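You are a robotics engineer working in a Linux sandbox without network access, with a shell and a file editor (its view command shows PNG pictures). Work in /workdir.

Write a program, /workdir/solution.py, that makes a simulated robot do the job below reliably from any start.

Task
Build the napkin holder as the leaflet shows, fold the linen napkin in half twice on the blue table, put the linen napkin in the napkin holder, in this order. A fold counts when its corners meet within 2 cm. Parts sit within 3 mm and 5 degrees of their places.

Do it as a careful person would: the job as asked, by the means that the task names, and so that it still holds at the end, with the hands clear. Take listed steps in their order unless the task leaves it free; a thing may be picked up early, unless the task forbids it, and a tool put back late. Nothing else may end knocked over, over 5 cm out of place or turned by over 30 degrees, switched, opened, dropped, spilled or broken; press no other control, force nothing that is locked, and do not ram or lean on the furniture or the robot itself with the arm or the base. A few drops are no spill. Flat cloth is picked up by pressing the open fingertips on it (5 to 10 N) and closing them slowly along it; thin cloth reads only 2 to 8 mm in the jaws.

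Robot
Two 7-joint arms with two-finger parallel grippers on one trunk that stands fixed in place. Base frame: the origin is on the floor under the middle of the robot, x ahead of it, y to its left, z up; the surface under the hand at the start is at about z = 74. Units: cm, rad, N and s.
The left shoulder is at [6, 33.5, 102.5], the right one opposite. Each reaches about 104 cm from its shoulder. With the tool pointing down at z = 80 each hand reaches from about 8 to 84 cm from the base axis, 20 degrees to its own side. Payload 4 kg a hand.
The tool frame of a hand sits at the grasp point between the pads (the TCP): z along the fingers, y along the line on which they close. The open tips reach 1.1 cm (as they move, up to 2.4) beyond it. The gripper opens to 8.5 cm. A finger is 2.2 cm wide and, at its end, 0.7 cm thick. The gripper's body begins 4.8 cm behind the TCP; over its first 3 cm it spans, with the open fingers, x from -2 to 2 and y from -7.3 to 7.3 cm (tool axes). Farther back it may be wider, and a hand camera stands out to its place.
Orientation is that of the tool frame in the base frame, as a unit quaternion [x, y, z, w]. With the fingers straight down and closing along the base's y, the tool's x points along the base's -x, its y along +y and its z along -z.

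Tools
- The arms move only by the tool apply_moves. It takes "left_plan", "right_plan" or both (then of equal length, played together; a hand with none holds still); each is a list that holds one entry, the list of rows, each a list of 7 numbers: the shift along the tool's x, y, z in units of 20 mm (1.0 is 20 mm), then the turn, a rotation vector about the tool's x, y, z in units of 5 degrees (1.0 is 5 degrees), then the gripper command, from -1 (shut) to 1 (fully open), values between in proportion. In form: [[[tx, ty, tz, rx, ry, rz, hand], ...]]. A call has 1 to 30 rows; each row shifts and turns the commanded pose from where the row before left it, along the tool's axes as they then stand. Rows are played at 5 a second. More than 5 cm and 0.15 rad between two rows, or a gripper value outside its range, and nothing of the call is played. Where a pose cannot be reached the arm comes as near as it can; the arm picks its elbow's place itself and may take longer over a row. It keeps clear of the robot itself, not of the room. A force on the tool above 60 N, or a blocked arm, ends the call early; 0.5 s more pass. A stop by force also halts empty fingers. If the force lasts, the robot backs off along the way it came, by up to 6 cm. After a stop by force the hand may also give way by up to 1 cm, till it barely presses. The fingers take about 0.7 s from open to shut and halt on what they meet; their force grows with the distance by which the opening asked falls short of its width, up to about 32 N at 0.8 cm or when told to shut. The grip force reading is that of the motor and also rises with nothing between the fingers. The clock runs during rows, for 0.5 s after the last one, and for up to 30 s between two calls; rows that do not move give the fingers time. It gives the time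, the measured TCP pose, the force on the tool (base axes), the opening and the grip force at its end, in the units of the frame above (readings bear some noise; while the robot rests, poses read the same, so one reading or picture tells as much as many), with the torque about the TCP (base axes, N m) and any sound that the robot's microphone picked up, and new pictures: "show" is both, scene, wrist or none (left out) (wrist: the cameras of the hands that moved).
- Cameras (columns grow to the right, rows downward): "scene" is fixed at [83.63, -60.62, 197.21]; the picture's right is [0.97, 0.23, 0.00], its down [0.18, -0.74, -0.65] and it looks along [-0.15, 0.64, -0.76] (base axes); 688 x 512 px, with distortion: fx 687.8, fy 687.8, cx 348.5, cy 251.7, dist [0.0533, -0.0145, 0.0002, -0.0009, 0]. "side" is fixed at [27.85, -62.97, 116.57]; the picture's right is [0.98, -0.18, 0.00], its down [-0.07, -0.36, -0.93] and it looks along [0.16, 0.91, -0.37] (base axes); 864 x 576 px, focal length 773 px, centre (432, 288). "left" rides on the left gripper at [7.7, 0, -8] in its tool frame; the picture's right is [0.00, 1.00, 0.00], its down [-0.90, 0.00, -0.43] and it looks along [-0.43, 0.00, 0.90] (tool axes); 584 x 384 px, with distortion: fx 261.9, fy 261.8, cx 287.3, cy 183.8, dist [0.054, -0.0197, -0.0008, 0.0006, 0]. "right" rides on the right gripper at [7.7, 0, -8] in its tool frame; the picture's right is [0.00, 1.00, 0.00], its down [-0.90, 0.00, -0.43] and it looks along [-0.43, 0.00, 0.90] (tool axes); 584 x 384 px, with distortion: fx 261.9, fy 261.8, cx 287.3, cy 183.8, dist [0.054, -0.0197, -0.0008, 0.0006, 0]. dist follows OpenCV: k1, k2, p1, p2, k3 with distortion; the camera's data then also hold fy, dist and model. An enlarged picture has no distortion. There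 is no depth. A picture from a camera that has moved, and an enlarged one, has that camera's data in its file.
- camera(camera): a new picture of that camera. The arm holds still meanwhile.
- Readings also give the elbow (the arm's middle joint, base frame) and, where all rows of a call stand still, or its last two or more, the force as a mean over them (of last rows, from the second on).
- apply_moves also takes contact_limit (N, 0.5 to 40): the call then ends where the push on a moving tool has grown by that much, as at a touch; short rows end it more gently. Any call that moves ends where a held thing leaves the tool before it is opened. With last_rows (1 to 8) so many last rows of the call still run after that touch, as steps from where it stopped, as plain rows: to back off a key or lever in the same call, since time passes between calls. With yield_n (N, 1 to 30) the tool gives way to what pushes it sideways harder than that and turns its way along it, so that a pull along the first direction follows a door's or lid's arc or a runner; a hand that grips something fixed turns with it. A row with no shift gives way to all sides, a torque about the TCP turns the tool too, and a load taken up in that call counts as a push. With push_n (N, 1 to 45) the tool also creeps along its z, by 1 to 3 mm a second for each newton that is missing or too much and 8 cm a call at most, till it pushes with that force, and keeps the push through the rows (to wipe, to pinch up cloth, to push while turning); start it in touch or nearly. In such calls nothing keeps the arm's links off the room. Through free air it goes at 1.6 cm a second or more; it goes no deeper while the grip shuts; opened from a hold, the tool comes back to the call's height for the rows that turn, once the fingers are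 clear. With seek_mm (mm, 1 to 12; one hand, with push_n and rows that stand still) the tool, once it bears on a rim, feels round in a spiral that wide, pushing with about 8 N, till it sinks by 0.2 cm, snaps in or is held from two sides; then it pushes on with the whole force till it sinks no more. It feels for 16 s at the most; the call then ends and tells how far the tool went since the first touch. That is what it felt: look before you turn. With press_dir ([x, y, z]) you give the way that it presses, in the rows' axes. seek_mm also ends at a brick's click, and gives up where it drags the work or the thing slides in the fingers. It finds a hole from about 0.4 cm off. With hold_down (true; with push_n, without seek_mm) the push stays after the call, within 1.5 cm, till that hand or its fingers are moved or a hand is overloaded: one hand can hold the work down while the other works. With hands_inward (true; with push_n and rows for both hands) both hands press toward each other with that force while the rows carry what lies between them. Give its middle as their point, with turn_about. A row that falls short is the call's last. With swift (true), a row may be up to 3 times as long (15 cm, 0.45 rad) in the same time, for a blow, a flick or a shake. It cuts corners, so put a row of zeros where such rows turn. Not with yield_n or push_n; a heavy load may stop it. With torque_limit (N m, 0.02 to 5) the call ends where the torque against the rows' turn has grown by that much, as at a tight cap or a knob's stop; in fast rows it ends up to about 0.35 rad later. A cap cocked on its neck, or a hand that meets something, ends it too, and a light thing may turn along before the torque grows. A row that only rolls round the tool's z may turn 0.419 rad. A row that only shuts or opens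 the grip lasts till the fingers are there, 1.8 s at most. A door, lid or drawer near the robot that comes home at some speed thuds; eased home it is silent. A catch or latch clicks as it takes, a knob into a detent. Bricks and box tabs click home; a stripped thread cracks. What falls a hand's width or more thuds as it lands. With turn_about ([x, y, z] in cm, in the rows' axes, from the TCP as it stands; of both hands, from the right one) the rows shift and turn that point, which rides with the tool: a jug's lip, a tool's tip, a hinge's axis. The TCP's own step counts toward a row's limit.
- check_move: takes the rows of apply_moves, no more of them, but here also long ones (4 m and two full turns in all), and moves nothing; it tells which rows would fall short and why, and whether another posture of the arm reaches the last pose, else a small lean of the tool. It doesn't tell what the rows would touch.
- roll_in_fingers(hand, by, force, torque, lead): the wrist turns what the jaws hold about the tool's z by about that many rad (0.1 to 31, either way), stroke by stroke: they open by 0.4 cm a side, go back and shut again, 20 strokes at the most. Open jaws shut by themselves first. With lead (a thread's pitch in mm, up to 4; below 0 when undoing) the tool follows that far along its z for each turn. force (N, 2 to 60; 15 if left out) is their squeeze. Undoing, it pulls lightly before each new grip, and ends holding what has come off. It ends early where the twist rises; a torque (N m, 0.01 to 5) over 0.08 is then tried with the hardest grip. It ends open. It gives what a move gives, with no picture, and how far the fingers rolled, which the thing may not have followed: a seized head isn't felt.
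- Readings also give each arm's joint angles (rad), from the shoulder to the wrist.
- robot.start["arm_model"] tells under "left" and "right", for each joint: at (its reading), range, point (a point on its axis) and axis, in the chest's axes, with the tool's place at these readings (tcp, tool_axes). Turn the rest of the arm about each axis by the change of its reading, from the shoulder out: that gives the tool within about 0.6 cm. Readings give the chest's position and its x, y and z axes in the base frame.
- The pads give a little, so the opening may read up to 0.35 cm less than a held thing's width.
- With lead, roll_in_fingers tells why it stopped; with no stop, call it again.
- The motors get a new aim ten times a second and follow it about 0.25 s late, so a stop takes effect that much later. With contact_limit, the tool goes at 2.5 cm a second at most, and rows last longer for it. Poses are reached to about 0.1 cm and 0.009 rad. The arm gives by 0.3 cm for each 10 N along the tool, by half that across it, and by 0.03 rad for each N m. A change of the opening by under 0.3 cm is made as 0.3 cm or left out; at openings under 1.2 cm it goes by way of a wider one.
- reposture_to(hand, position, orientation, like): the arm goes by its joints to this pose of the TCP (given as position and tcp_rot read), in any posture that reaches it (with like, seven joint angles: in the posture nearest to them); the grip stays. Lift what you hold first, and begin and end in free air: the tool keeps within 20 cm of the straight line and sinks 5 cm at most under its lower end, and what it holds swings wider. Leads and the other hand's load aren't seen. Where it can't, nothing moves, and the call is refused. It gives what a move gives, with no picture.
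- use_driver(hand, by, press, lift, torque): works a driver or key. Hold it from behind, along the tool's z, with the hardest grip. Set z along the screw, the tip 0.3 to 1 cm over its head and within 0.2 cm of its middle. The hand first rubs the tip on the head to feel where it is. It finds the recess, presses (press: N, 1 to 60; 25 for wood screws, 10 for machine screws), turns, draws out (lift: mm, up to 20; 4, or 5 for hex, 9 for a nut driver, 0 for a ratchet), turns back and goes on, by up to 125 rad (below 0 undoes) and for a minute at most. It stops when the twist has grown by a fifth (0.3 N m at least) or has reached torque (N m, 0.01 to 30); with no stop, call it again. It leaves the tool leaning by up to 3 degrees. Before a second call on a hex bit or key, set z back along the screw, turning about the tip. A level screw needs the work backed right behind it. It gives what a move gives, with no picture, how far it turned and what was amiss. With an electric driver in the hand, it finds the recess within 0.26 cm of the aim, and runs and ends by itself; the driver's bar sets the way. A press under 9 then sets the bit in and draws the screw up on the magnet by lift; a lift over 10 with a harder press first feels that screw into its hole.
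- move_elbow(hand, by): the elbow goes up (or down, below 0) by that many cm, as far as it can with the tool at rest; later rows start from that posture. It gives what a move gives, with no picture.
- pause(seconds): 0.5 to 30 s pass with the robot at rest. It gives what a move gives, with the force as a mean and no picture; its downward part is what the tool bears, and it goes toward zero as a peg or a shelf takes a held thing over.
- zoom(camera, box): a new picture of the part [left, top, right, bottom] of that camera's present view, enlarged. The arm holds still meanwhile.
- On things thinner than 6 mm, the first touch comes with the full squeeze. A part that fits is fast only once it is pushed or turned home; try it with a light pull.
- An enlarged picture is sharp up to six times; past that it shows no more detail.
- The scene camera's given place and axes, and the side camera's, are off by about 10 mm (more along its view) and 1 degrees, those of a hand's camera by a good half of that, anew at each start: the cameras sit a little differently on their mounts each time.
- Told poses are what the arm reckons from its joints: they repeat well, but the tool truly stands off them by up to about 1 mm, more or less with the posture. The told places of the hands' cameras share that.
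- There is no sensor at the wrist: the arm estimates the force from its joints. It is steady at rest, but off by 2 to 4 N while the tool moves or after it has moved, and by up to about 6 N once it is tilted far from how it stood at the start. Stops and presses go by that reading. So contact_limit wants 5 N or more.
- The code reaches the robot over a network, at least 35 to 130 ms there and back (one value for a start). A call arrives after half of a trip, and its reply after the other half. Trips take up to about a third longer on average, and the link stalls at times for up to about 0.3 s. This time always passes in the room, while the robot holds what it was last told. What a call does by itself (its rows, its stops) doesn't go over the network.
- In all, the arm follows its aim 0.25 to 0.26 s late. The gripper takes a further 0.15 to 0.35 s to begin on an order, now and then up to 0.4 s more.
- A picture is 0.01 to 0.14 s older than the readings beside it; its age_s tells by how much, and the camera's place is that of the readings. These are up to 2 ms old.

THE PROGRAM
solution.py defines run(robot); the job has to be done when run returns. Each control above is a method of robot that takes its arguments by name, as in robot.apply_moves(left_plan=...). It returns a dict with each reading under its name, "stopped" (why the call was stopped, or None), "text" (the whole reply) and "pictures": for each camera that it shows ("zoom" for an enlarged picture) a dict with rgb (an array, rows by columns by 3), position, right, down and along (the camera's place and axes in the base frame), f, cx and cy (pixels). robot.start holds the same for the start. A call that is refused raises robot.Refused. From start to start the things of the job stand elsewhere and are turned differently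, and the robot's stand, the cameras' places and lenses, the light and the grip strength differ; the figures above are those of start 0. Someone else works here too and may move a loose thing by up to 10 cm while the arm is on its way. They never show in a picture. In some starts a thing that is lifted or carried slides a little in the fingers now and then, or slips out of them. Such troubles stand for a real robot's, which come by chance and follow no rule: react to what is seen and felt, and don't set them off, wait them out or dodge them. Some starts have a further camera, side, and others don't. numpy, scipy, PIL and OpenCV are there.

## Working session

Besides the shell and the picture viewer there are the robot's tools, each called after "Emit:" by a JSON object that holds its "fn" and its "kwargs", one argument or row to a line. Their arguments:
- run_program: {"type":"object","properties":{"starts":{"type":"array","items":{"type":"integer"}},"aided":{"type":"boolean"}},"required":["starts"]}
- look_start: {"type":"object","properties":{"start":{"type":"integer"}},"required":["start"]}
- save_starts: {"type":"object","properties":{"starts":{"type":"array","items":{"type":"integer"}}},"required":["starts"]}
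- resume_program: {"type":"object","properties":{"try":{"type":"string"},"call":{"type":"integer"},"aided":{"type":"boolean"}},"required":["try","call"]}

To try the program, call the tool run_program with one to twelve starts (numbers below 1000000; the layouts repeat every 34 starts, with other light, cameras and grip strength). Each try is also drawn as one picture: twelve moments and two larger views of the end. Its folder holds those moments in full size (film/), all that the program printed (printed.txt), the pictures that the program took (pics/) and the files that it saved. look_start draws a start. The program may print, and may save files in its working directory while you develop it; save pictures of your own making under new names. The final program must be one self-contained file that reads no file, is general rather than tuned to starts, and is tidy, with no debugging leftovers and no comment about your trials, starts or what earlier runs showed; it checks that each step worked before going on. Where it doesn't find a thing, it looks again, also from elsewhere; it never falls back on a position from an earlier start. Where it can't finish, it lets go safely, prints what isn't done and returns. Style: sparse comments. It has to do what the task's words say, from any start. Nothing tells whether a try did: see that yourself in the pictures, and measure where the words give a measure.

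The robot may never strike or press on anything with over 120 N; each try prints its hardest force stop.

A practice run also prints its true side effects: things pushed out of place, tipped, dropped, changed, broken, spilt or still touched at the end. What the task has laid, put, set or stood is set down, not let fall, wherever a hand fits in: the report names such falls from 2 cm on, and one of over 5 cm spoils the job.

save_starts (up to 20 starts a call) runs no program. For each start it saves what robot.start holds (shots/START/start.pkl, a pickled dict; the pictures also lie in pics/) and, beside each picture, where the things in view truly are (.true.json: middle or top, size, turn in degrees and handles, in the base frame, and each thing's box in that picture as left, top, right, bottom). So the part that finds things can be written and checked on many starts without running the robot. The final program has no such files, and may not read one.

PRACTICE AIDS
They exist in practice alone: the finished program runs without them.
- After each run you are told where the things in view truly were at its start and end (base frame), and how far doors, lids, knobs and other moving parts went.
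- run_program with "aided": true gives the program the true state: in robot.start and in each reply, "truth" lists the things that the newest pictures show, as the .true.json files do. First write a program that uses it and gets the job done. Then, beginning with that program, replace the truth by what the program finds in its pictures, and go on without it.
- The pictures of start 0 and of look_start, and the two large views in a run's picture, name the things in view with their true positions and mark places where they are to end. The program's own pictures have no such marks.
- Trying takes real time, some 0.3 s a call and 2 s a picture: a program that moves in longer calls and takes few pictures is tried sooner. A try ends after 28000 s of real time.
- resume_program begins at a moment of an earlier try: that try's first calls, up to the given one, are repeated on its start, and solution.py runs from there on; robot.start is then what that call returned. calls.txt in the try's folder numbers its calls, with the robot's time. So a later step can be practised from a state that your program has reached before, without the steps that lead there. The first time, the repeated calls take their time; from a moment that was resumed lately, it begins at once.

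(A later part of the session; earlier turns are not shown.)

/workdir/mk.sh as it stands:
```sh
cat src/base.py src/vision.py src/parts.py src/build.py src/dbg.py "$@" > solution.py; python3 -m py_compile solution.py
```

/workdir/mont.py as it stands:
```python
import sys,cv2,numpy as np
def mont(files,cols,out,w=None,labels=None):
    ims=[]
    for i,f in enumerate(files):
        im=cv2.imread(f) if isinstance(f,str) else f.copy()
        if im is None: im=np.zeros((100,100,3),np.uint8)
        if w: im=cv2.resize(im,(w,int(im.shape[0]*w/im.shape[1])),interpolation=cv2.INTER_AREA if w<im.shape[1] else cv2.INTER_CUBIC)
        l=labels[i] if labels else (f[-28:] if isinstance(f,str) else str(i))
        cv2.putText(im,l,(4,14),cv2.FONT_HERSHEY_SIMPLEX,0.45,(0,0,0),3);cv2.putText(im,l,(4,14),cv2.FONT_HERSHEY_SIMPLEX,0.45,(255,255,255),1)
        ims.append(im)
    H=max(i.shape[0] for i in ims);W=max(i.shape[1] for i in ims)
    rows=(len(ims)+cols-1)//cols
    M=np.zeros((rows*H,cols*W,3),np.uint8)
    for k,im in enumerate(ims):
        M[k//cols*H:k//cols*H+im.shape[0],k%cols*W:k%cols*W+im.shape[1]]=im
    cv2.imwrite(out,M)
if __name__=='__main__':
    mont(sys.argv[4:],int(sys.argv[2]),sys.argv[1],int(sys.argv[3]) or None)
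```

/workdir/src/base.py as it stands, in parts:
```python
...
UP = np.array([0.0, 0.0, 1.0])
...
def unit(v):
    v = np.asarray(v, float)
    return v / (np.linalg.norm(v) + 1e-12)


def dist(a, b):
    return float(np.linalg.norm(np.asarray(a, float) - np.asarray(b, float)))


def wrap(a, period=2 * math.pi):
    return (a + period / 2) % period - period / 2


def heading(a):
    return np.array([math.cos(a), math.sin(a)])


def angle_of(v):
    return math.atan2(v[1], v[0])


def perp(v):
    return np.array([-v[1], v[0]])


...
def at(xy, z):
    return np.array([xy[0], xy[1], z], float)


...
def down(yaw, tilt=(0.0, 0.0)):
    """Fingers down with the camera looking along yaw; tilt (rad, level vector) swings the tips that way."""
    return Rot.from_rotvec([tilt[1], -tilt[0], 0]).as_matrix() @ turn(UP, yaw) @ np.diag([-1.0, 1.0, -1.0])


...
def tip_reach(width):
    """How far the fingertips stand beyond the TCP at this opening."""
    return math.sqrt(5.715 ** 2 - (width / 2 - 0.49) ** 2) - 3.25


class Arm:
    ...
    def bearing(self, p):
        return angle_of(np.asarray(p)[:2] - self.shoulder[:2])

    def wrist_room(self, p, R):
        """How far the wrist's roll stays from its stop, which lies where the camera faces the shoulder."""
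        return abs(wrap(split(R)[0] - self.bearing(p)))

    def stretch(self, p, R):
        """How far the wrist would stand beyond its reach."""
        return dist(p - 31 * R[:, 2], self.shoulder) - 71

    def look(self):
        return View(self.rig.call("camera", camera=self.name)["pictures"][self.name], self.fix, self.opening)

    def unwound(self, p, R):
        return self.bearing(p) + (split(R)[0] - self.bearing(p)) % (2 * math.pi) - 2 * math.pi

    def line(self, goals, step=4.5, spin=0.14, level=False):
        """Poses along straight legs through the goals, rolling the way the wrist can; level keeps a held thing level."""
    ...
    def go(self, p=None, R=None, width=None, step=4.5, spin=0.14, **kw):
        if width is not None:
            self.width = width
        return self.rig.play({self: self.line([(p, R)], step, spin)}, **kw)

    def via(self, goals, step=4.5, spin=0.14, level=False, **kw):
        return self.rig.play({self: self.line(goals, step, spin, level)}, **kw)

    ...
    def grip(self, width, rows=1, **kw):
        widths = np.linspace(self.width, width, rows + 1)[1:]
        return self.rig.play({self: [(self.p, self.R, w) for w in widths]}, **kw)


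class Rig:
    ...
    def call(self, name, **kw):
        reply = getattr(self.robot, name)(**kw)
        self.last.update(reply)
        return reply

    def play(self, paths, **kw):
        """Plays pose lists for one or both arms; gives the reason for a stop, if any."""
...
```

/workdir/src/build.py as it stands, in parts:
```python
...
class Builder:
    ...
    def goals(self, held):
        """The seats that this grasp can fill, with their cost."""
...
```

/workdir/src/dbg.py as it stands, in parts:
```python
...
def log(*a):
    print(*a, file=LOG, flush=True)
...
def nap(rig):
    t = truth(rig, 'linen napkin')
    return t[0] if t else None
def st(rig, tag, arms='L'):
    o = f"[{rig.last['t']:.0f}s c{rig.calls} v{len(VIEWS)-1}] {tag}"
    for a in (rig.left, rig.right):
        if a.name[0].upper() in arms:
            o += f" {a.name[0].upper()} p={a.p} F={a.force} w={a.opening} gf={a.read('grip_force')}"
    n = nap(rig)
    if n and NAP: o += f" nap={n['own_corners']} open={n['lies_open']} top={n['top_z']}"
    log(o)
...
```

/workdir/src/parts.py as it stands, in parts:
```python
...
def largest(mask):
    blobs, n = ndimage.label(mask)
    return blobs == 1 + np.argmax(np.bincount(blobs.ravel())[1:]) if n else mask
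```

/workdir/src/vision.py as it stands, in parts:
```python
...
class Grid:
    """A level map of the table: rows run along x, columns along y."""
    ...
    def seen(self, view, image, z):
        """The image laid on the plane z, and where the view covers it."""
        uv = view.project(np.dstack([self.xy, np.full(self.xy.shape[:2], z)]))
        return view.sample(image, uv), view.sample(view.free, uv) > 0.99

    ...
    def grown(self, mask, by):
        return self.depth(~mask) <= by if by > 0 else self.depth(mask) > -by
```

```bash
cd /workdir; for s in 28 31 13 33 40; do echo == $s; grep -v -e SEEK -e 'it sank' runs/015_start$s/log.txt | grep -B5 failed | cut -c1-150 | head -24; done; grep -c SEEK runs/015*/log.txt | tr '\n' ' '
```

```text
== 28
[216s c127 v25] base 0.86 err [-0.2  -0.07  0.  ] -0 tilt 0/0.0
[218s c129 v25] hover [ 0.01 -0.04  3.26] lean 0.00 L p=[41.47 17.03 83.53] F=[-0.5 -1.4  1.6] w=1.99 gf=24.9
[221s c130 v25] seek [-0.03 -0.01  0.98] L p=[41.44 17.03 81.25] F=[-1.1 -2.6  1.1] w=1.99 gf=25.0
[231s c131 v25] seek [-0.11  0.2   0.02] L p=[41.34 17.36 80.29] F=[-0.7 -1.5  1.9] w=1.99 gf=24.7
[238s c136 v25] press -0.07 L p=[41.42 17.33 81.77] F=[-5.  1. 20.] w=0.0 gf=14.7
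[240s c137 v25] failed 
[254s c147 v30] parts 2.0[46.22 29.71 76.4 ]
[254s c147 v30] failed 
[273s c157 v35] parts 2.0[46.21 29.7  76.4 ]
[273s c157 v35] failed 
== 31
[50s c30 v14] part 0.79 err [ 0.08 -0.13  0.  ] 1 tilt 0/0.0
[56s c34 v14] lifted L p=[40.04 69.7  86.  ] F=[ 0.5 -1.4 -1.1] w=1.2 gf=19.9
[60s c36 v15] base 0.97 err [ 0.01 -0.05  0.  ] 0 tilt 0/0.0
   STOP stopped in row 2 (left hand): the held thing left the tool; the commanded pose is now the measured one
[64s c39 v15] hover [0.03 0.   3.15] lean 0.01 L p=[49.97  7.81 82.59] F=[ 1.4 -1.7  0.9] w=0.0 gf=14.3
[64s c39 v15] failed 
--
[122s c75 v24] base 0.93 err [0.05 0.02 0.  ] 0 tilt 0/0.0
[126s c79 v24] hover [-0.    0.01  3.18] lean 0.00 L p=[49.95  7.84 82.57] F=[ 1.7 -1.3 -0.6] w=1.2 gf=19.9
[129s c80 v24] seek [-0.06 -0.07  0.77] L p=[49.89  7.78 80.16] F=[ 0.8 -0.6  1.9] w=1.2 gf=19.9
[139s c81 v24] seek [-0.4  -0.15  0.22] L p=[49.58  7.69 79.59] F=[ 1.  -1.3  0.5] w=1.2 gf=20.0
[147s c86 v24] press -0.10 L p=[47.46  7.51 80.84] F=[-3.7  3.2 19.7] w=0.0 gf=10.1
[148s c87 v24] failed 
[164s c97 v29] parts 2.0[43.26 47.89 76.4 ] 2.0[36.01 55.2  76.4 ] 2.0[55.36 43.4  76.4 ] 2.0[34.87 64.01 76.4 ]
[164s c97 v29] failed 
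== 13
[134s c87 v20] lifted L p=[44.81 37.09 87.12] F=[-1.   1.4  0.7] w=1.98 gf=34.6
[137s c89 v21] base 0.86 err [0.04 0.07 0.  ] 0 tilt 0/0.0
[141s c93 v21] hover [-0.02  0.03  3.19] lean 0.00 L p=[66.97  7.24 83.51] F=[-1.8  3.8  1.2] w=1.98 gf=34.6
[145s c94 v21] seek [-0.04 -0.08 -0.01] L p=[66.97  7.13 80.31] F=[-1.5  2.6  5.8] w=1.98 gf=35.0
[152s c99 v21] press -0.08 L p=[67.09  7.07 81.76] F=[-3.9  5.7 19.1] w=0.0 gf=24.8
[153s c100 v21] failed 
== 33
[123s c79 v19] seek [0.11 0.01 0.28] L p=[52.38 15.91 79.71] F=[ 0.6 -2.   7.4] w=1.2 gf=24.9
[130s c84 v19] press -0.06 L p=[50.41 15.33 80.88] F=[-5.5  2.7 20.4] w=0.0 gf=15.4
[136s c87 v20] part 0.87 err [-0.13 -0.08  0.  ] 0 tilt 0/0.0
[142s c91 v20] lifted L p=[50.19 59.27 87.14] F=[-0.3 -0.2  0.1] w=2.0 gf=24.7
   STOP stopped in row 5 (left hand): the held thing left the tool; the commanded pose is now the measured one
[144s c92 v20] failed 
== 40
[41s c28 v13] cal 0.97 [0.56 0.48 0.44 0.36 0.15 0.42] err [0.05 0.02 0.  ] 0 tilt 0/0.0
[41s c28 v13] parts 21.2[54.78 50.28 75.8 ] 21.2[58.97 48.32 75.8 ] 21.2[68.12 51.59 75.8 ] 2.0[42.4 39.5 76.4] 2.0[39.46 52.41 76.4 ] 2.0[50.91 60.34
[48s c30 v14] part 0.90 err [ 0.12 -0.    0.  ] -0 tilt 0/0.0
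   STOP stopped in row 3 (left hand): the held thing left the tool; the commanded pose is now the measured one
[54s c34 v14] lifted L p=[58.94 50.29 86.09] F=[-1.2  0.2 -1.2] w=0.0 gf=31.7
[54s c34 v14] failed 
--
[83s c50 v20] lifted L p=[68.01 53.69 85.95] F=[ 1.1  1.3 -1.8] w=1.22 gf=40.2
[86s c52 v21] base 0.97 err [ 0.11 -0.01  0.  ] 0 tilt 0/0.0
[90s c56 v21] hover [ 0.01 -0.06  3.24] lean 0.01 L p=[63.8  20.55 82.6 ] F=[-0.1  0.7 -0.3] w=1.22 gf=40.8
[93s c57 v21] seek [ 0.    0.04 -0.01] L p=[63.8  20.65 79.35] F=[-4.3  0.6  2.6] w=1.22 gf=40.9
[100s c62 v21] press -0.05 L p=[64.08 18.62 80.89] F=[-6.7  1.  19.3] w=0.0 gf=30.7
[102s c63 v21] failed 
[119s c73 v26] parts 2.0[39.46 52.44 76.4 ] 2.0[42.39 39.52 76.4 ] 2.0[63.39 48.81 76.4 ] 2.0[49.61 59.92 76.4 ]
[119s c73 v26] failed 
runs/015_start0/log.txt:0 runs/015_start13/log.txt:3 runs/015_start20/log.txt:4 runs/015_start25/log.txt:1 runs/015_start28/log.txt:2 runs/015_start31/log.txt:1 runs/015_start33/log.txt:0 runs/015_start40/log.txt:0 runs/015_start45/log.txt:2 runs/015_start9/log.txt:1 
```

```bash
cd /workdir; python3 mont.py v/a.jpg 4 490 runs/007_start0/pics/{162_left,172_side,179_right,181_side,185_left}.png runs/011_start0/pics/{200_side,207_zoom,213_zoom}.png runs/012_start0/pics/{215_zoom,218_zoom,228_left,237_left}.png
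```

```text
(no output)
```

View /workdir/v/a.jpg

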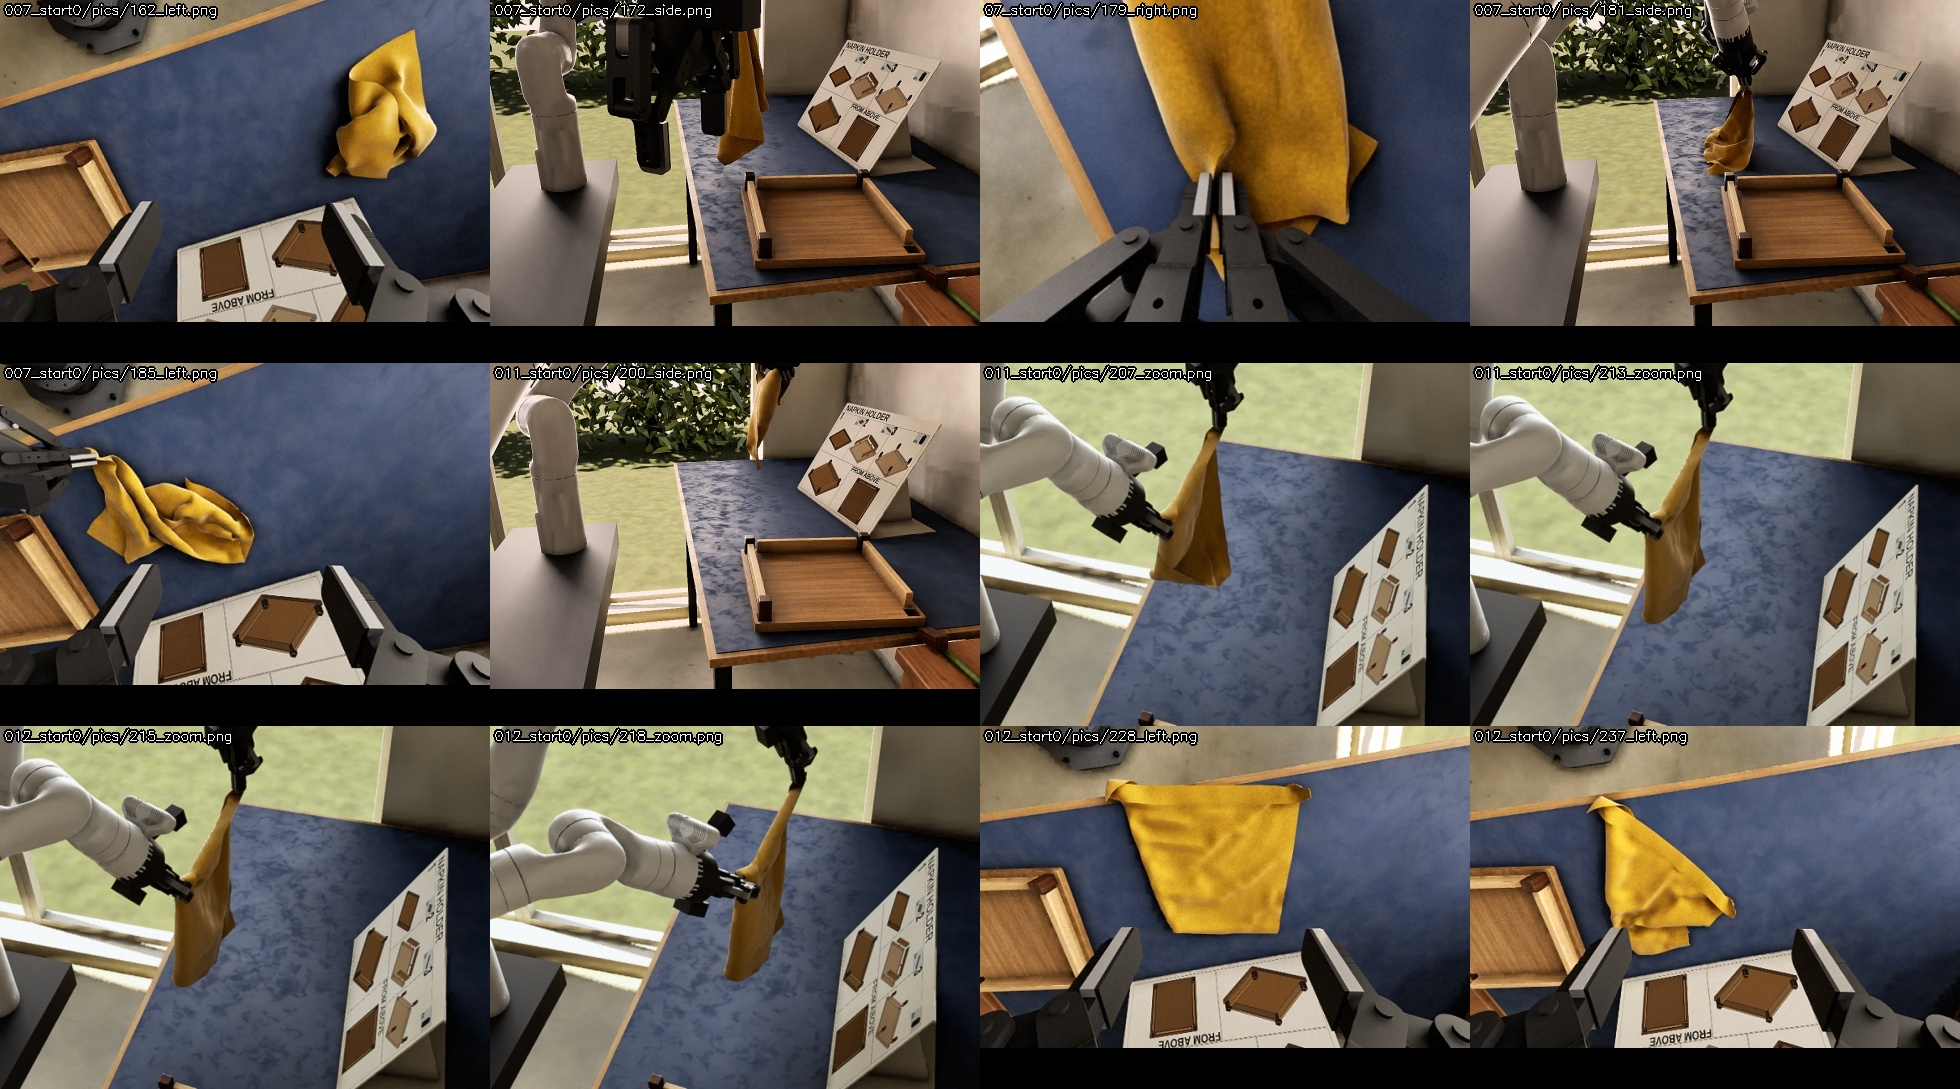

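```bash
cd /workdir && cat > explib.py <<'E'
NAP = True
def lean_for(arm, p, margin=70.5, least=0.0):
    d = unit(np.asarray(p)[:2] - arm.shoulder[:2])
    for a in np.arange(least, 1.5, 0.02):
        if dist(p - 33.4 * at(d * math.sin(a), -math.cos(a)), arm.shoulder) <= margin: break
    return d * a
def tipgoal(arm, tip, yaw, least=0.0):
    tip=np.array(tip,float); t=lean_for(arm,tip,least=least); R=down(yaw,t)
    return tip-R[:,2]*2.45, R
def pinch(arm, xy, yaw, width=3.2, force=7, rows=3):
    tilt=lean_for(arm,at(xy,77),70); R = down(yaw, tilt); z = R[:,2]
    low = 1.1*abs(R[2,0])+(width/2+0.5)*abs(R[2,1])
    p = at(xy, 74+low) - z*tip_reach(width)
    arm.width=width
    arm.via([(at(arm.p,max(arm.p[2],88)),None),(p+UP*10,R),(p+UP*2.5,R)])
    arm.go(p-UP*0.6,R,step=0.4,contact_limit=6)
    arm.grip(0,rows=rows,push_n=force,press_dir=list(map(float,-R[2]))); st(arm.rig,f'pinch {xy} lean {np.linalg.norm(tilt):.2f}',arm.name[0].upper())
def both(rig, goals, step=3.0, **kw):
    L,Rt=rig.left,rig.right
    pl=[];pr=[]
    for k in range(len(goals)):
        segs=[]
        for arm,j in ((L,0),(Rt,1)):
            g=[x[j] for x in goals[:k+1]]
            segs.append((arm.line(g,0.1,0.003)[len(arm.line(g[:-1],0.1,0.003)):] or arm.line(g,0.1,0.003)[-1:], len(arm.line(g,step))-len(arm.line(g[:-1],step))))
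        n=max(s[1] for s in segs)
        for (seg,_),out in zip(segs,(pl,pr)):
            out+=[seg[max(0,round(len(seg)*(i+1)/n)-1)] for i in range(n)]
    return rig.play({L:pl,Rt:pr},**kw)
def aim(target, yaw, slant, d):
    R=down(yaw,heading(yaw)*(slant-0.25))
    cam=at(target,74)-d*at(heading(yaw)*math.sin(slant),-math.cos(slant))
    return cam-R@[7.7,0,-8],R
def views_of(arm, c, d=38, n=3):
    b=arm.bearing(c); out=[]
    yaws=[b-0.5,b-2.3,b-4.1][:n]
    if abs(arm.unwound(arm.p,arm.R)-yaws[-1])<abs(arm.unwound(arm.p,arm.R)-yaws[0]): yaws.reverse()
    for yaw in yaws:
        for slant in np.arange(0.45,-0.3,-0.05):
            p,R=aim(c,yaw,slant,d)
            if arm.stretch(p,R)<1 and p[0]<66: break
        if arm.p[2]<88: arm.go(at(arm.p,90))
        arm.width=8.5; arm.go(p,R); out.append(arm.look())
    return out
def sheet(views, near):
    G=Grid((near-1,18),(near+52,104),0.15)
    L=[G.seen(v,np.clip((v.warm-np.interp(v.light,(480,700),(0.3,0.03)))/0.05,-1,1).astype(np.float32),74.1) for v in views]
    lo=np.min([np.where(ok,m,1) for m,ok in L],0); cnt=sum(ok for _,ok in L)
    m=(lo>0)&(cnt>0)&(G.xy[...,0]>near+0.3)
    m=largest(G.grown(G.grown(m,-0.3),0.3))
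    cs,_=cv2.findContours(m.astype(np.uint8),cv2.RETR_EXTERNAL,cv2.CHAIN_APPROX_NONE)
    c=max(cs,key=cv2.contourArea)[:,0,::-1]*G.cell+G.lo
    s=np.r_[0,np.cumsum(np.linalg.norm(np.diff(c,axis=0),axis=1))]
    t=np.arange(0,s[-1],0.25); c=np.c_[np.interp(t,s,c[:,0]),np.interp(t,s,c[:,1])]
    c=ndimage.gaussian_filter1d(c,1,axis=0,mode='wrap')
    if cv2.contourArea(c.astype(np.float32),True)<0: c=c[::-1]
    return c
def corners(rig): return np.array(nap(rig)['own_corners'])
def nice(L,p,yaws): return min(yaws,key=lambda y:abs(wrap(y-L.bearing(p)+math.pi)))
def snap(rig,tag):
    r=rig.call('camera',camera='scene'); st(rig,tag,'')
E
cat > exp.py <<'E'
def run(robot):
    rig = Rig(robot); L = rig.left; Rt = rig.right
    near=[t for t in rig.last['truth'] if t['name']=='blue table'][0]['top'][0]-34
    var=int(abs(L.p[0])*100)%2
    V=views_of(L,np.array([near+19,77.]),42); c=sheet(V,near); st(rig,f'var {var}','')
    A=corners(rig)[3][:2]; k=np.argmin(np.linalg.norm(c-A,axis=1)); c=np.roll(c,-k,0)
    best=None
    for sgn in (1,-1):
        pts=c[::sgn]
        n=16
        while n<75:
            q=pts[4:n]; u=unit(q[-1]-q[0])
            if np.abs((q-q[0])@perp(u)).max()>0.45: break
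            n+=1
        if best is None or n>best[0]: best=(n,sgn,pts)
        log('hem',sgn,n*0.25)
    n,sgn,pts=best; j=n-10; u=unit(pts[j+5]-pts[j-5]); inward=perp(u)*sgn
    off=0 if var==0 else math.pi/2
    yaw=min([angle_of(inward)+off,angle_of(inward)+off+math.pi],key=lambda y:max(-L.wrist_room(pts[j],down(y)),-L.wrist_room(pts[j],down(y+math.pi-angle_of(inward))))+ (5 if abs(L.unwound(pts[j],down(y))-L.unwound(pts[j],down(y+math.pi-angle_of(inward))))>math.pi else 0))
    pinch(L,pts[j]+inward*(1.2 if var==0 else 2.0),yaw,2.6)
    y2=yaw+math.pi-angle_of(inward)
    L.via([tipgoal(L,[near+12,72,122],yaw),tipgoal(L,[near+4,80,122],y2)],step=3); snap(rig,'hang')
    L.via([tipgoal(L,[near-5,82,122],y2),tipgoal(L,[near-5,82,106],y2)],step=2); snap(rig,'low')
    L.via([tipgoal(L,[near+12,82,90],y2),tipgoal(L,[near+30,82,80],y2),tipgoal(L,[near+47,82,75.5],y2)],step=2.5)
    L.grip(3); L.go(L.p+UP*8-L.R[:,2]*3)
    views_of(L,np.array([near+24,82.]),42,2); st(rig,'end','')
E
sh mk.sh explib.py exp.py
```

```text
(no output)
```

Emit:
{"fn": "run_program", "kwargs": {
  "starts": [0,3,9,16,20,25,33,8],
  "aided": true
}}

```text
start 0: the program ran to its end; ended at 52 s after 20 calls; force stops 0; side effects: none; picture: runs/016_start0/film.png
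truly, at the start (base frame, cm): napkin holder middle [56.6, 6.3, 74.9], turned -6.0 degrees; corner post middle [38.2, 51.1, 76.4], turned 84.0 degrees; corner post middle [47.1, 35.6, 76.4], turned -125.0 degrees; corner post middle [53.5, 60.1, 76.4], turned 125.0 degrees; corner post middle [42.2, 47.5, 76.4], turned -111.0 degrees; side slat middle [56.8, 28.4, 75.8], turned -163.0 degrees; side slat middle [47.7, 41.4, 75.8], turned 179.0 degrees; side slat middle [65.4, 47.4, 75.8], turned -89.0 degrees; linen napkin middle [57.0, 71.2, 76.2], its own corners [[57.9, 68.5, 74.6], [64.5, 63.5, 74.9], [65.4, 71.6, 77.6], [42.3, 77.5, 74.2]], 24% lying open; blue table top [68.5, 49.0, 74.0], turned 180.0 degrees; napkin holder top [56.6, 6.3, 75.8], turned -6.0 degrees
truly, at the end (base frame, cm): napkin holder middle [56.6, 6.3, 74.9], turned -6.0 degrees; corner post middle [38.2, 51.1, 76.4], turned 84.0 degrees; corner post middle [47.1, 35.6, 76.4], turned -125.0 degrees; corner post middle [53.5, 60.1, 76.4], turned 125.0 degrees; corner post middle [42.2, 47.5, 76.4], turned -111.0 degrees; side slat middle [56.8, 28.4, 75.8], turned -163.0 degrees; side slat middle [47.7, 41.4, 75.8], turned 179.0 degrees; side slat middle [65.4, 47.4, 75.8], turned -89.0 degrees; linen napkin middle [57.0, 71.5, 75.8], its own corners [[58.0, 68.6, 74.6], [64.5, 63.4, 75.1], [65.4, 71.6, 77.7], [42.7, 78.2, 74.2]], 24% lying open; blue table top [68.5, 49.0, 74.0], turned 180.0 degrees; napkin holder top [56.6, 6.3, 75.8], turned -6.0 degrees

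start 3: the program ran to its end; ended at 47 s after 22 calls; force stops 0; side effects: none; picture: runs/016_start3/film.png
truly, at the start (base frame, cm): napkin holder middle [55.9, 12.4, 74.9], turned -78.0 degrees; corner post middle [65.3, 41.4, 76.4], turned -143.0 degrees; corner post middle [40.8, 61.2, 76.4], turned -53.0 degrees; corner post middle [59.9, 45.1, 76.4], turned -68.0 degrees; corner post middle [59.7, 34.3, 76.4], turned 40.0 degrees; side slat middle [48.3, 47.6, 75.8], turned -93.0 degrees; side slat middle [44.8, 43.6, 75.8], turned -91.0 degrees; side slat middle [53.5, 43.0, 75.8], turned -80.0 degrees; linen napkin middle [52.5, 81.9, 76.2], its own corners [[54.8, 78.7, 74.2], [61.4, 77.3, 74.4], [58.7, 82.7, 79.0], [38.1, 86.2, 74.3]], 23% lying open; blue table top [68.5, 49.0, 74.0], turned 180.0 degrees; napkin holder top [55.9, 12.4, 75.8], turned -78.0 degrees
truly, at the end (base frame, cm): napkin holder middle [55.9, 12.4, 74.9], turned -78.0 degrees; corner post middle [65.3, 41.4, 76.4], turned -143.0 degrees; corner post middle [40.8, 61.2, 76.4], turned -53.0 degrees; corner post middle [59.9, 45.1, 76.4], turned -68.0 degrees; corner post middle [59.7, 34.3, 76.4], turned 40.0 degrees; side slat middle [48.3, 47.6, 75.8], turned -93.0 degrees; side slat middle [44.8, 43.6, 75.8], turned -91.0 degrees; side slat middle [53.5, 43.0, 75.8], turned -80.0 degrees; linen napkin middle [67.4, 84.0, 74.5], its own corners [[65.5, 79.2, 74.1], [48.9, 82.1, 74.3], [50.2, 81.8, 74.3], [70.6, 83.0, 74.1]], 42% lying open; blue table top [68.5, 49.0, 74.0], turned 180.0 degrees; napkin holder top [55.9, 12.4, 75.8], turned -78.0 degrees

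start 9: the program ran to its end; ended at 54 s after 22 calls; force stops 0; side effects: none; picture: runs/016_start9/film.png
truly, at the start (base frame, cm): napkin holder middle [51.3, 14.3, 74.9], turned -86.0 degrees; corner post middle [53.4, 65.8, 76.4], turned -126.0 degrees; corner post middle [61.0, 38.8, 76.4], turned -100.0 degrees; corner post middle [55.8, 39.5, 76.4], turned -35.0 degrees; corner post middle [41.5, 55.5, 76.4], turned 61.0 degrees; side slat middle [55.1, 53.9, 75.8], turned -2.0 degrees; side slat middle [59.9, 34.0, 75.8], turned 179.0 degrees; side slat middle [58.8, 46.2, 75.8], turned -16.0 degrees; linen napkin middle [53.6, 87.6, 76.1], its own corners [[55.6, 84.3, 74.1], [63.0, 84.3, 74.7], [58.3, 90.6, 78.7], [38.9, 92.5, 74.1]], 25% lying open; blue table top [68.5, 54.0, 74.0], turned 180.0 degrees; napkin holder top [51.3, 14.3, 75.8], turned -86.0 degrees
truly, at the end (base frame, cm): napkin holder middle [51.3, 14.3, 74.9], turned -86.0 degrees; corner post middle [53.4, 65.8, 76.4], turned -126.0 degrees; corner post middle [61.0, 38.8, 76.4], turned -100.0 degrees; corner post middle [55.8, 39.5, 76.4], turned -35.0 degrees; corner post middle [41.5, 55.5, 76.4], turned 61.0 degrees; side slat middle [55.1, 53.9, 75.8], turned -2.0 degrees; side slat middle [59.9, 34.0, 75.8], turned 179.0 degrees; side slat middle [58.8, 46.2, 75.8], turned -16.0 degrees; linen napkin middle [67.6, 82.9, 74.6], its own corners [[67.6, 81.1, 74.1], [49.0, 75.7, 74.1], [50.8, 88.3, 74.1], [70.8, 83.2, 74.1]], 47% lying open; blue table top [68.5, 54.0, 74.0], turned 180.0 degrees; napkin holder top [51.3, 14.3, 75.8], turned -86.0 degrees

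start 16: the program ran to its end; ended at 50 s after 21 calls; force stops 0; side effects: none; picture: runs/016_start16/film.png
truly, at the start (base frame, cm): napkin holder middle [49.5, 8.9, 74.9], turned 158.0 degrees; corner post middle [54.8, 35.9, 76.4], turned -135.0 degrees; corner post middle [39.3, 55.0, 76.4], turned -9.0 degrees; corner post middle [59.2, 30.1, 76.4], turned 111.0 degrees; corner post middle [56.0, 42.9, 76.4], turned -124.0 degrees; side slat middle [51.5, 54.1, 75.8], turned -133.0 degrees; side slat middle [36.5, 39.3, 75.8], turned -111.0 degrees; side slat middle [61.5, 47.0, 75.8], turned -89.0 degrees; linen napkin middle [50.5, 72.8, 75.8], its own corners [[52.6, 70.7, 75.1], [58.5, 66.8, 74.6], [49.1, 65.2, 74.1], [37.3, 81.3, 74.2]], 27% lying open; blue table top [63.5, 49.0, 74.0], turned 180.0 degrees; napkin holder top [49.5, 8.9, 75.8], turned 158.0 degrees; leaflet middle [80.0, 52.1, 87.3], turned -91.0 degrees
truly, at the end (base frame, cm): napkin holder middle [49.5, 8.9, 74.9], turned 158.0 degrees; corner post middle [54.8, 35.9, 76.4], turned -135.0 degrees; corner post middle [39.3, 55.0, 76.4], turned -9.0 degrees; corner post middle [59.2, 30.1, 76.4], turned 111.0 degrees; corner post middle [56.0, 42.9, 76.4], turned -124.0 degrees; side slat middle [51.5, 54.1, 75.8], turned -133.0 degrees; side slat middle [36.5, 39.3, 75.8], turned -111.0 degrees; side slat middle [61.5, 47.0, 75.8], turned -89.0 degrees; linen napkin middle [50.4, 72.8, 75.7], its own corners [[52.6, 70.7, 75.1], [58.5, 66.8, 74.6], [49.1, 65.2, 74.1], [37.2, 82.2, 74.2]], 28% lying open; blue table top [63.5, 49.0, 74.0], turned 180.0 degrees; napkin holder top [49.5, 8.9, 75.8], turned 158.0 degrees

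start 20: the program ran to its end; ended at 50 s after 21 calls; force stops 0; side effects: none; picture: runs/016_start20/film.png
truly, at the start (base frame, cm): napkin holder middle [55.3, 9.0, 74.9], turned -80.0 degrees; corner post middle [39.3, 31.2, 76.4], turned 121.0 degrees; corner post middle [41.5, 37.0, 76.4], turned 162.0 degrees; corner post middle [44.7, 42.6, 76.4], turned -137.0 degrees; corner post middle [38.1, 51.0, 76.4], turned -76.0 degrees; side slat middle [69.9, 40.4, 75.8], turned -92.0 degrees; side slat middle [55.8, 43.8, 75.8], turned 66.0 degrees; side slat middle [63.2, 38.9, 75.8], turned -92.0 degrees; linen napkin middle [55.9, 71.8, 75.9], its own corners [[58.5, 69.6, 74.3], [65.6, 66.3, 74.6], [62.7, 72.4, 78.8], [41.2, 76.6, 74.4]], 24% lying open; blue table top [68.5, 44.0, 74.0], turned -180.0 degrees; napkin holder top [55.3, 9.0, 75.8], turned -80.0 degrees
truly, at the end (base frame, cm): napkin holder middle [55.3, 9.0, 74.9], turned -80.0 degrees; corner post middle [39.3, 31.2, 76.4], turned 121.0 degrees; corner post middle [41.5, 37.0, 76.4], turned 162.0 degrees; corner post middle [44.7, 42.6, 76.4], turned -137.0 degrees; corner post middle [38.1, 51.0, 76.4], turned -76.0 degrees; side slat middle [69.9, 40.4, 75.8], turned -92.0 degrees; side slat middle [55.8, 43.8, 75.8], turned 66.0 degrees; side slat middle [63.2, 38.9, 75.8], turned -92.0 degrees; linen napkin middle [66.6, 81.3, 74.8], its own corners [[64.2, 75.5, 74.1], [46.4, 83.2, 74.1], [52.5, 81.7, 74.1], [72.7, 85.8, 74.1]], 42% lying open; blue table top [68.5, 44.0, 74.0], turned -180.0 degrees; napkin holder top [55.3, 9.0, 75.8], turned -80.0 degrees

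start 25: the program ran to its end; ended at 48 s after 21 calls; force stops 0; side effects: none; picture: runs/016_start25/film.png
truly, at the start (base frame, cm): napkin holder middle [52.5, 7.8, 74.9], turned 92.0 degrees; corner post middle [69.0, 63.0, 76.4], turned 11.0 degrees; corner post middle [49.6, 50.2, 76.4], turned 30.0 degrees; corner post middle [49.1, 63.2, 76.4], turned -106.0 degrees; corner post middle [54.6, 54.0, 76.4], turned 4.0 degrees; side slat middle [47.1, 30.9, 75.8], turned 177.0 degrees; side slat middle [62.5, 39.7, 75.8], turned -92.0 degrees; side slat middle [69.3, 43.3, 75.8], turned 100.0 degrees; linen napkin middle [59.2, 75.6, 76.3], its own corners [[60.0, 72.8, 74.1], [66.2, 68.7, 74.1], [68.3, 74.2, 77.5], [45.7, 83.7, 74.1]], 23% lying open; blue table top [68.5, 49.0, 74.0], turned 180.0 degrees; napkin holder top [52.5, 7.8, 75.8], turned 92.0 degrees
truly, at the end (base frame, cm): napkin holder middle [52.5, 7.8, 74.9], turned 92.0 degrees; corner post middle [69.0, 63.0, 76.4], turned 11.0 degrees; corner post middle [49.6, 50.2, 76.4], turned 30.0 degrees; corner post middle [49.1, 63.2, 76.4], turned -106.0 degrees; corner post middle [54.6, 54.0, 76.4], turned 4.0 degrees; side slat middle [47.1, 30.9, 75.8], turned 177.0 degrees; side slat middle [62.5, 39.7, 75.8], turned -92.0 degrees; side slat middle [69.3, 43.3, 75.8], turned 100.0 degrees; linen napkin middle [59.1, 75.7, 76.1], its own corners [[60.0, 72.8, 74.1], [66.2, 68.7, 74.1], [67.7, 74.3, 77.9], [45.3, 84.3, 74.1]], 24% lying open; blue table top [68.5, 49.0, 74.0], turned 180.0 degrees; napkin holder top [52.5, 7.8, 75.8], turned 92.0 degrees

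start 33: the program ran to its end; ended at 47 s after 21 calls; force stops 0; side effects: none; picture: runs/016_start33/film.png
truly, at the start (base frame, cm): napkin holder middle [53.6, 3.5, 74.9], turned 15.0 degrees; corner post middle [39.9, 31.8, 76.4], turned -111.0 degrees; corner post middle [50.4, 59.3, 76.4], turned 177.0 degrees; corner post middle [51.1, 28.2, 76.4], turned -33.0 degrees; corner post middle [47.6, 38.5, 76.4], turned -146.0 degrees; side slat middle [55.0, 46.3, 75.8], turned -95.0 degrees; side slat middle [61.7, 36.5, 75.8], turned -97.0 degrees; side slat middle [67.7, 45.1, 75.8], turned -99.0 degrees; linen napkin middle [57.6, 72.1, 75.8], its own corners [[59.8, 70.4, 74.9], [65.8, 66.8, 75.0], [54.2, 63.5, 74.1], [45.7, 81.2, 74.3]], 28% lying open; blue table top [68.5, 44.0, 74.0], turned 180.0 degrees; napkin holder top [53.6, 3.5, 75.8], turned 15.0 degrees
truly, at the end (base frame, cm): napkin holder middle [53.6, 3.5, 74.9], turned 15.0 degrees; corner post middle [39.9, 31.8, 76.4], turned -111.0 degrees; corner post middle [50.4, 59.3, 76.4], turned 177.0 degrees; corner post middle [51.1, 28.2, 76.4], turned -33.0 degrees; corner post middle [47.6, 38.5, 76.4], turned -146.0 degrees; side slat middle [55.0, 46.3, 75.8], turned -95.0 degrees; side slat middle [61.7, 36.5, 75.8], turned -97.0 degrees; side slat middle [67.7, 45.1, 75.8], turned -99.0 degrees; linen napkin middle [68.5, 81.3, 74.9], its own corners [[66.0, 79.5, 74.1], [48.4, 83.9, 74.3], [55.7, 82.4, 74.1], [77.2, 89.3, 74.8]], 34% lying open; blue table top [68.5, 44.0, 74.0], turned 180.0 degrees; napkin holder top [53.6, 3.5, 75.8], turned 15.0 degrees

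start 8: the program ran to its end; ended at 44 s after 21 calls; force stops 0; side effects: none; picture: runs/016_start8/film.png
truly, at the start (base frame, cm): napkin holder middle [45.4, 16.2, 74.9], turned -85.0 degrees; corner post middle [46.0, 58.2, 76.4], turned -2.0 degrees; corner post middle [39.3, 68.2, 76.4], turned -81.0 degrees; corner post middle [66.4, 44.1, 76.4], turned 26.0 degrees; corner post middle [50.2, 41.3, 76.4], turned 151.0 degrees; side slat middle [38.1, 52.2, 75.8], turned -81.0 degrees; side slat middle [56.2, 46.8, 75.8], turned -81.0 degrees; side slat middle [61.6, 48.2, 75.8], turned -94.0 degrees; linen napkin middle [46.9, 74.8, 76.0], its own corners [[49.3, 72.6, 74.3], [56.0, 71.7, 74.9], [52.5, 61.8, 74.1], [31.3, 79.6, 74.2]], 31% lying open; blue table top [63.5, 49.0, 74.0], turned 180.0 degrees; napkin holder top [45.4, 16.2, 75.8], turned -85.0 degrees
truly, at the end (base frame, cm): napkin holder middle [45.4, 16.2, 74.9], turned -85.0 degrees; corner post middle [46.0, 58.2, 76.4], turned -2.0 degrees; corner post middle [39.3, 68.2, 76.4], turned -81.0 degrees; corner post middle [66.4, 44.1, 76.4], turned 26.0 degrees; corner post middle [50.2, 41.3, 76.4], turned 151.0 degrees; side slat middle [38.1, 52.2, 75.8], turned -81.0 degrees; side slat middle [56.2, 46.8, 75.8], turned -81.0 degrees; side slat middle [61.6, 48.2, 75.8], turned -94.0 degrees; linen napkin middle [46.9, 74.8, 76.0], its own corners [[49.3, 72.6, 74.3], [56.0, 71.7, 74.9], [52.5, 61.8, 74.1], [31.3, 79.6, 74.2]], 31% lying open; blue table top [63.5, 49.0, 74.0], turned 180.0 degrees; napkin holder top [45.4, 16.2, 75.8], turned -85.0 degrees
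```

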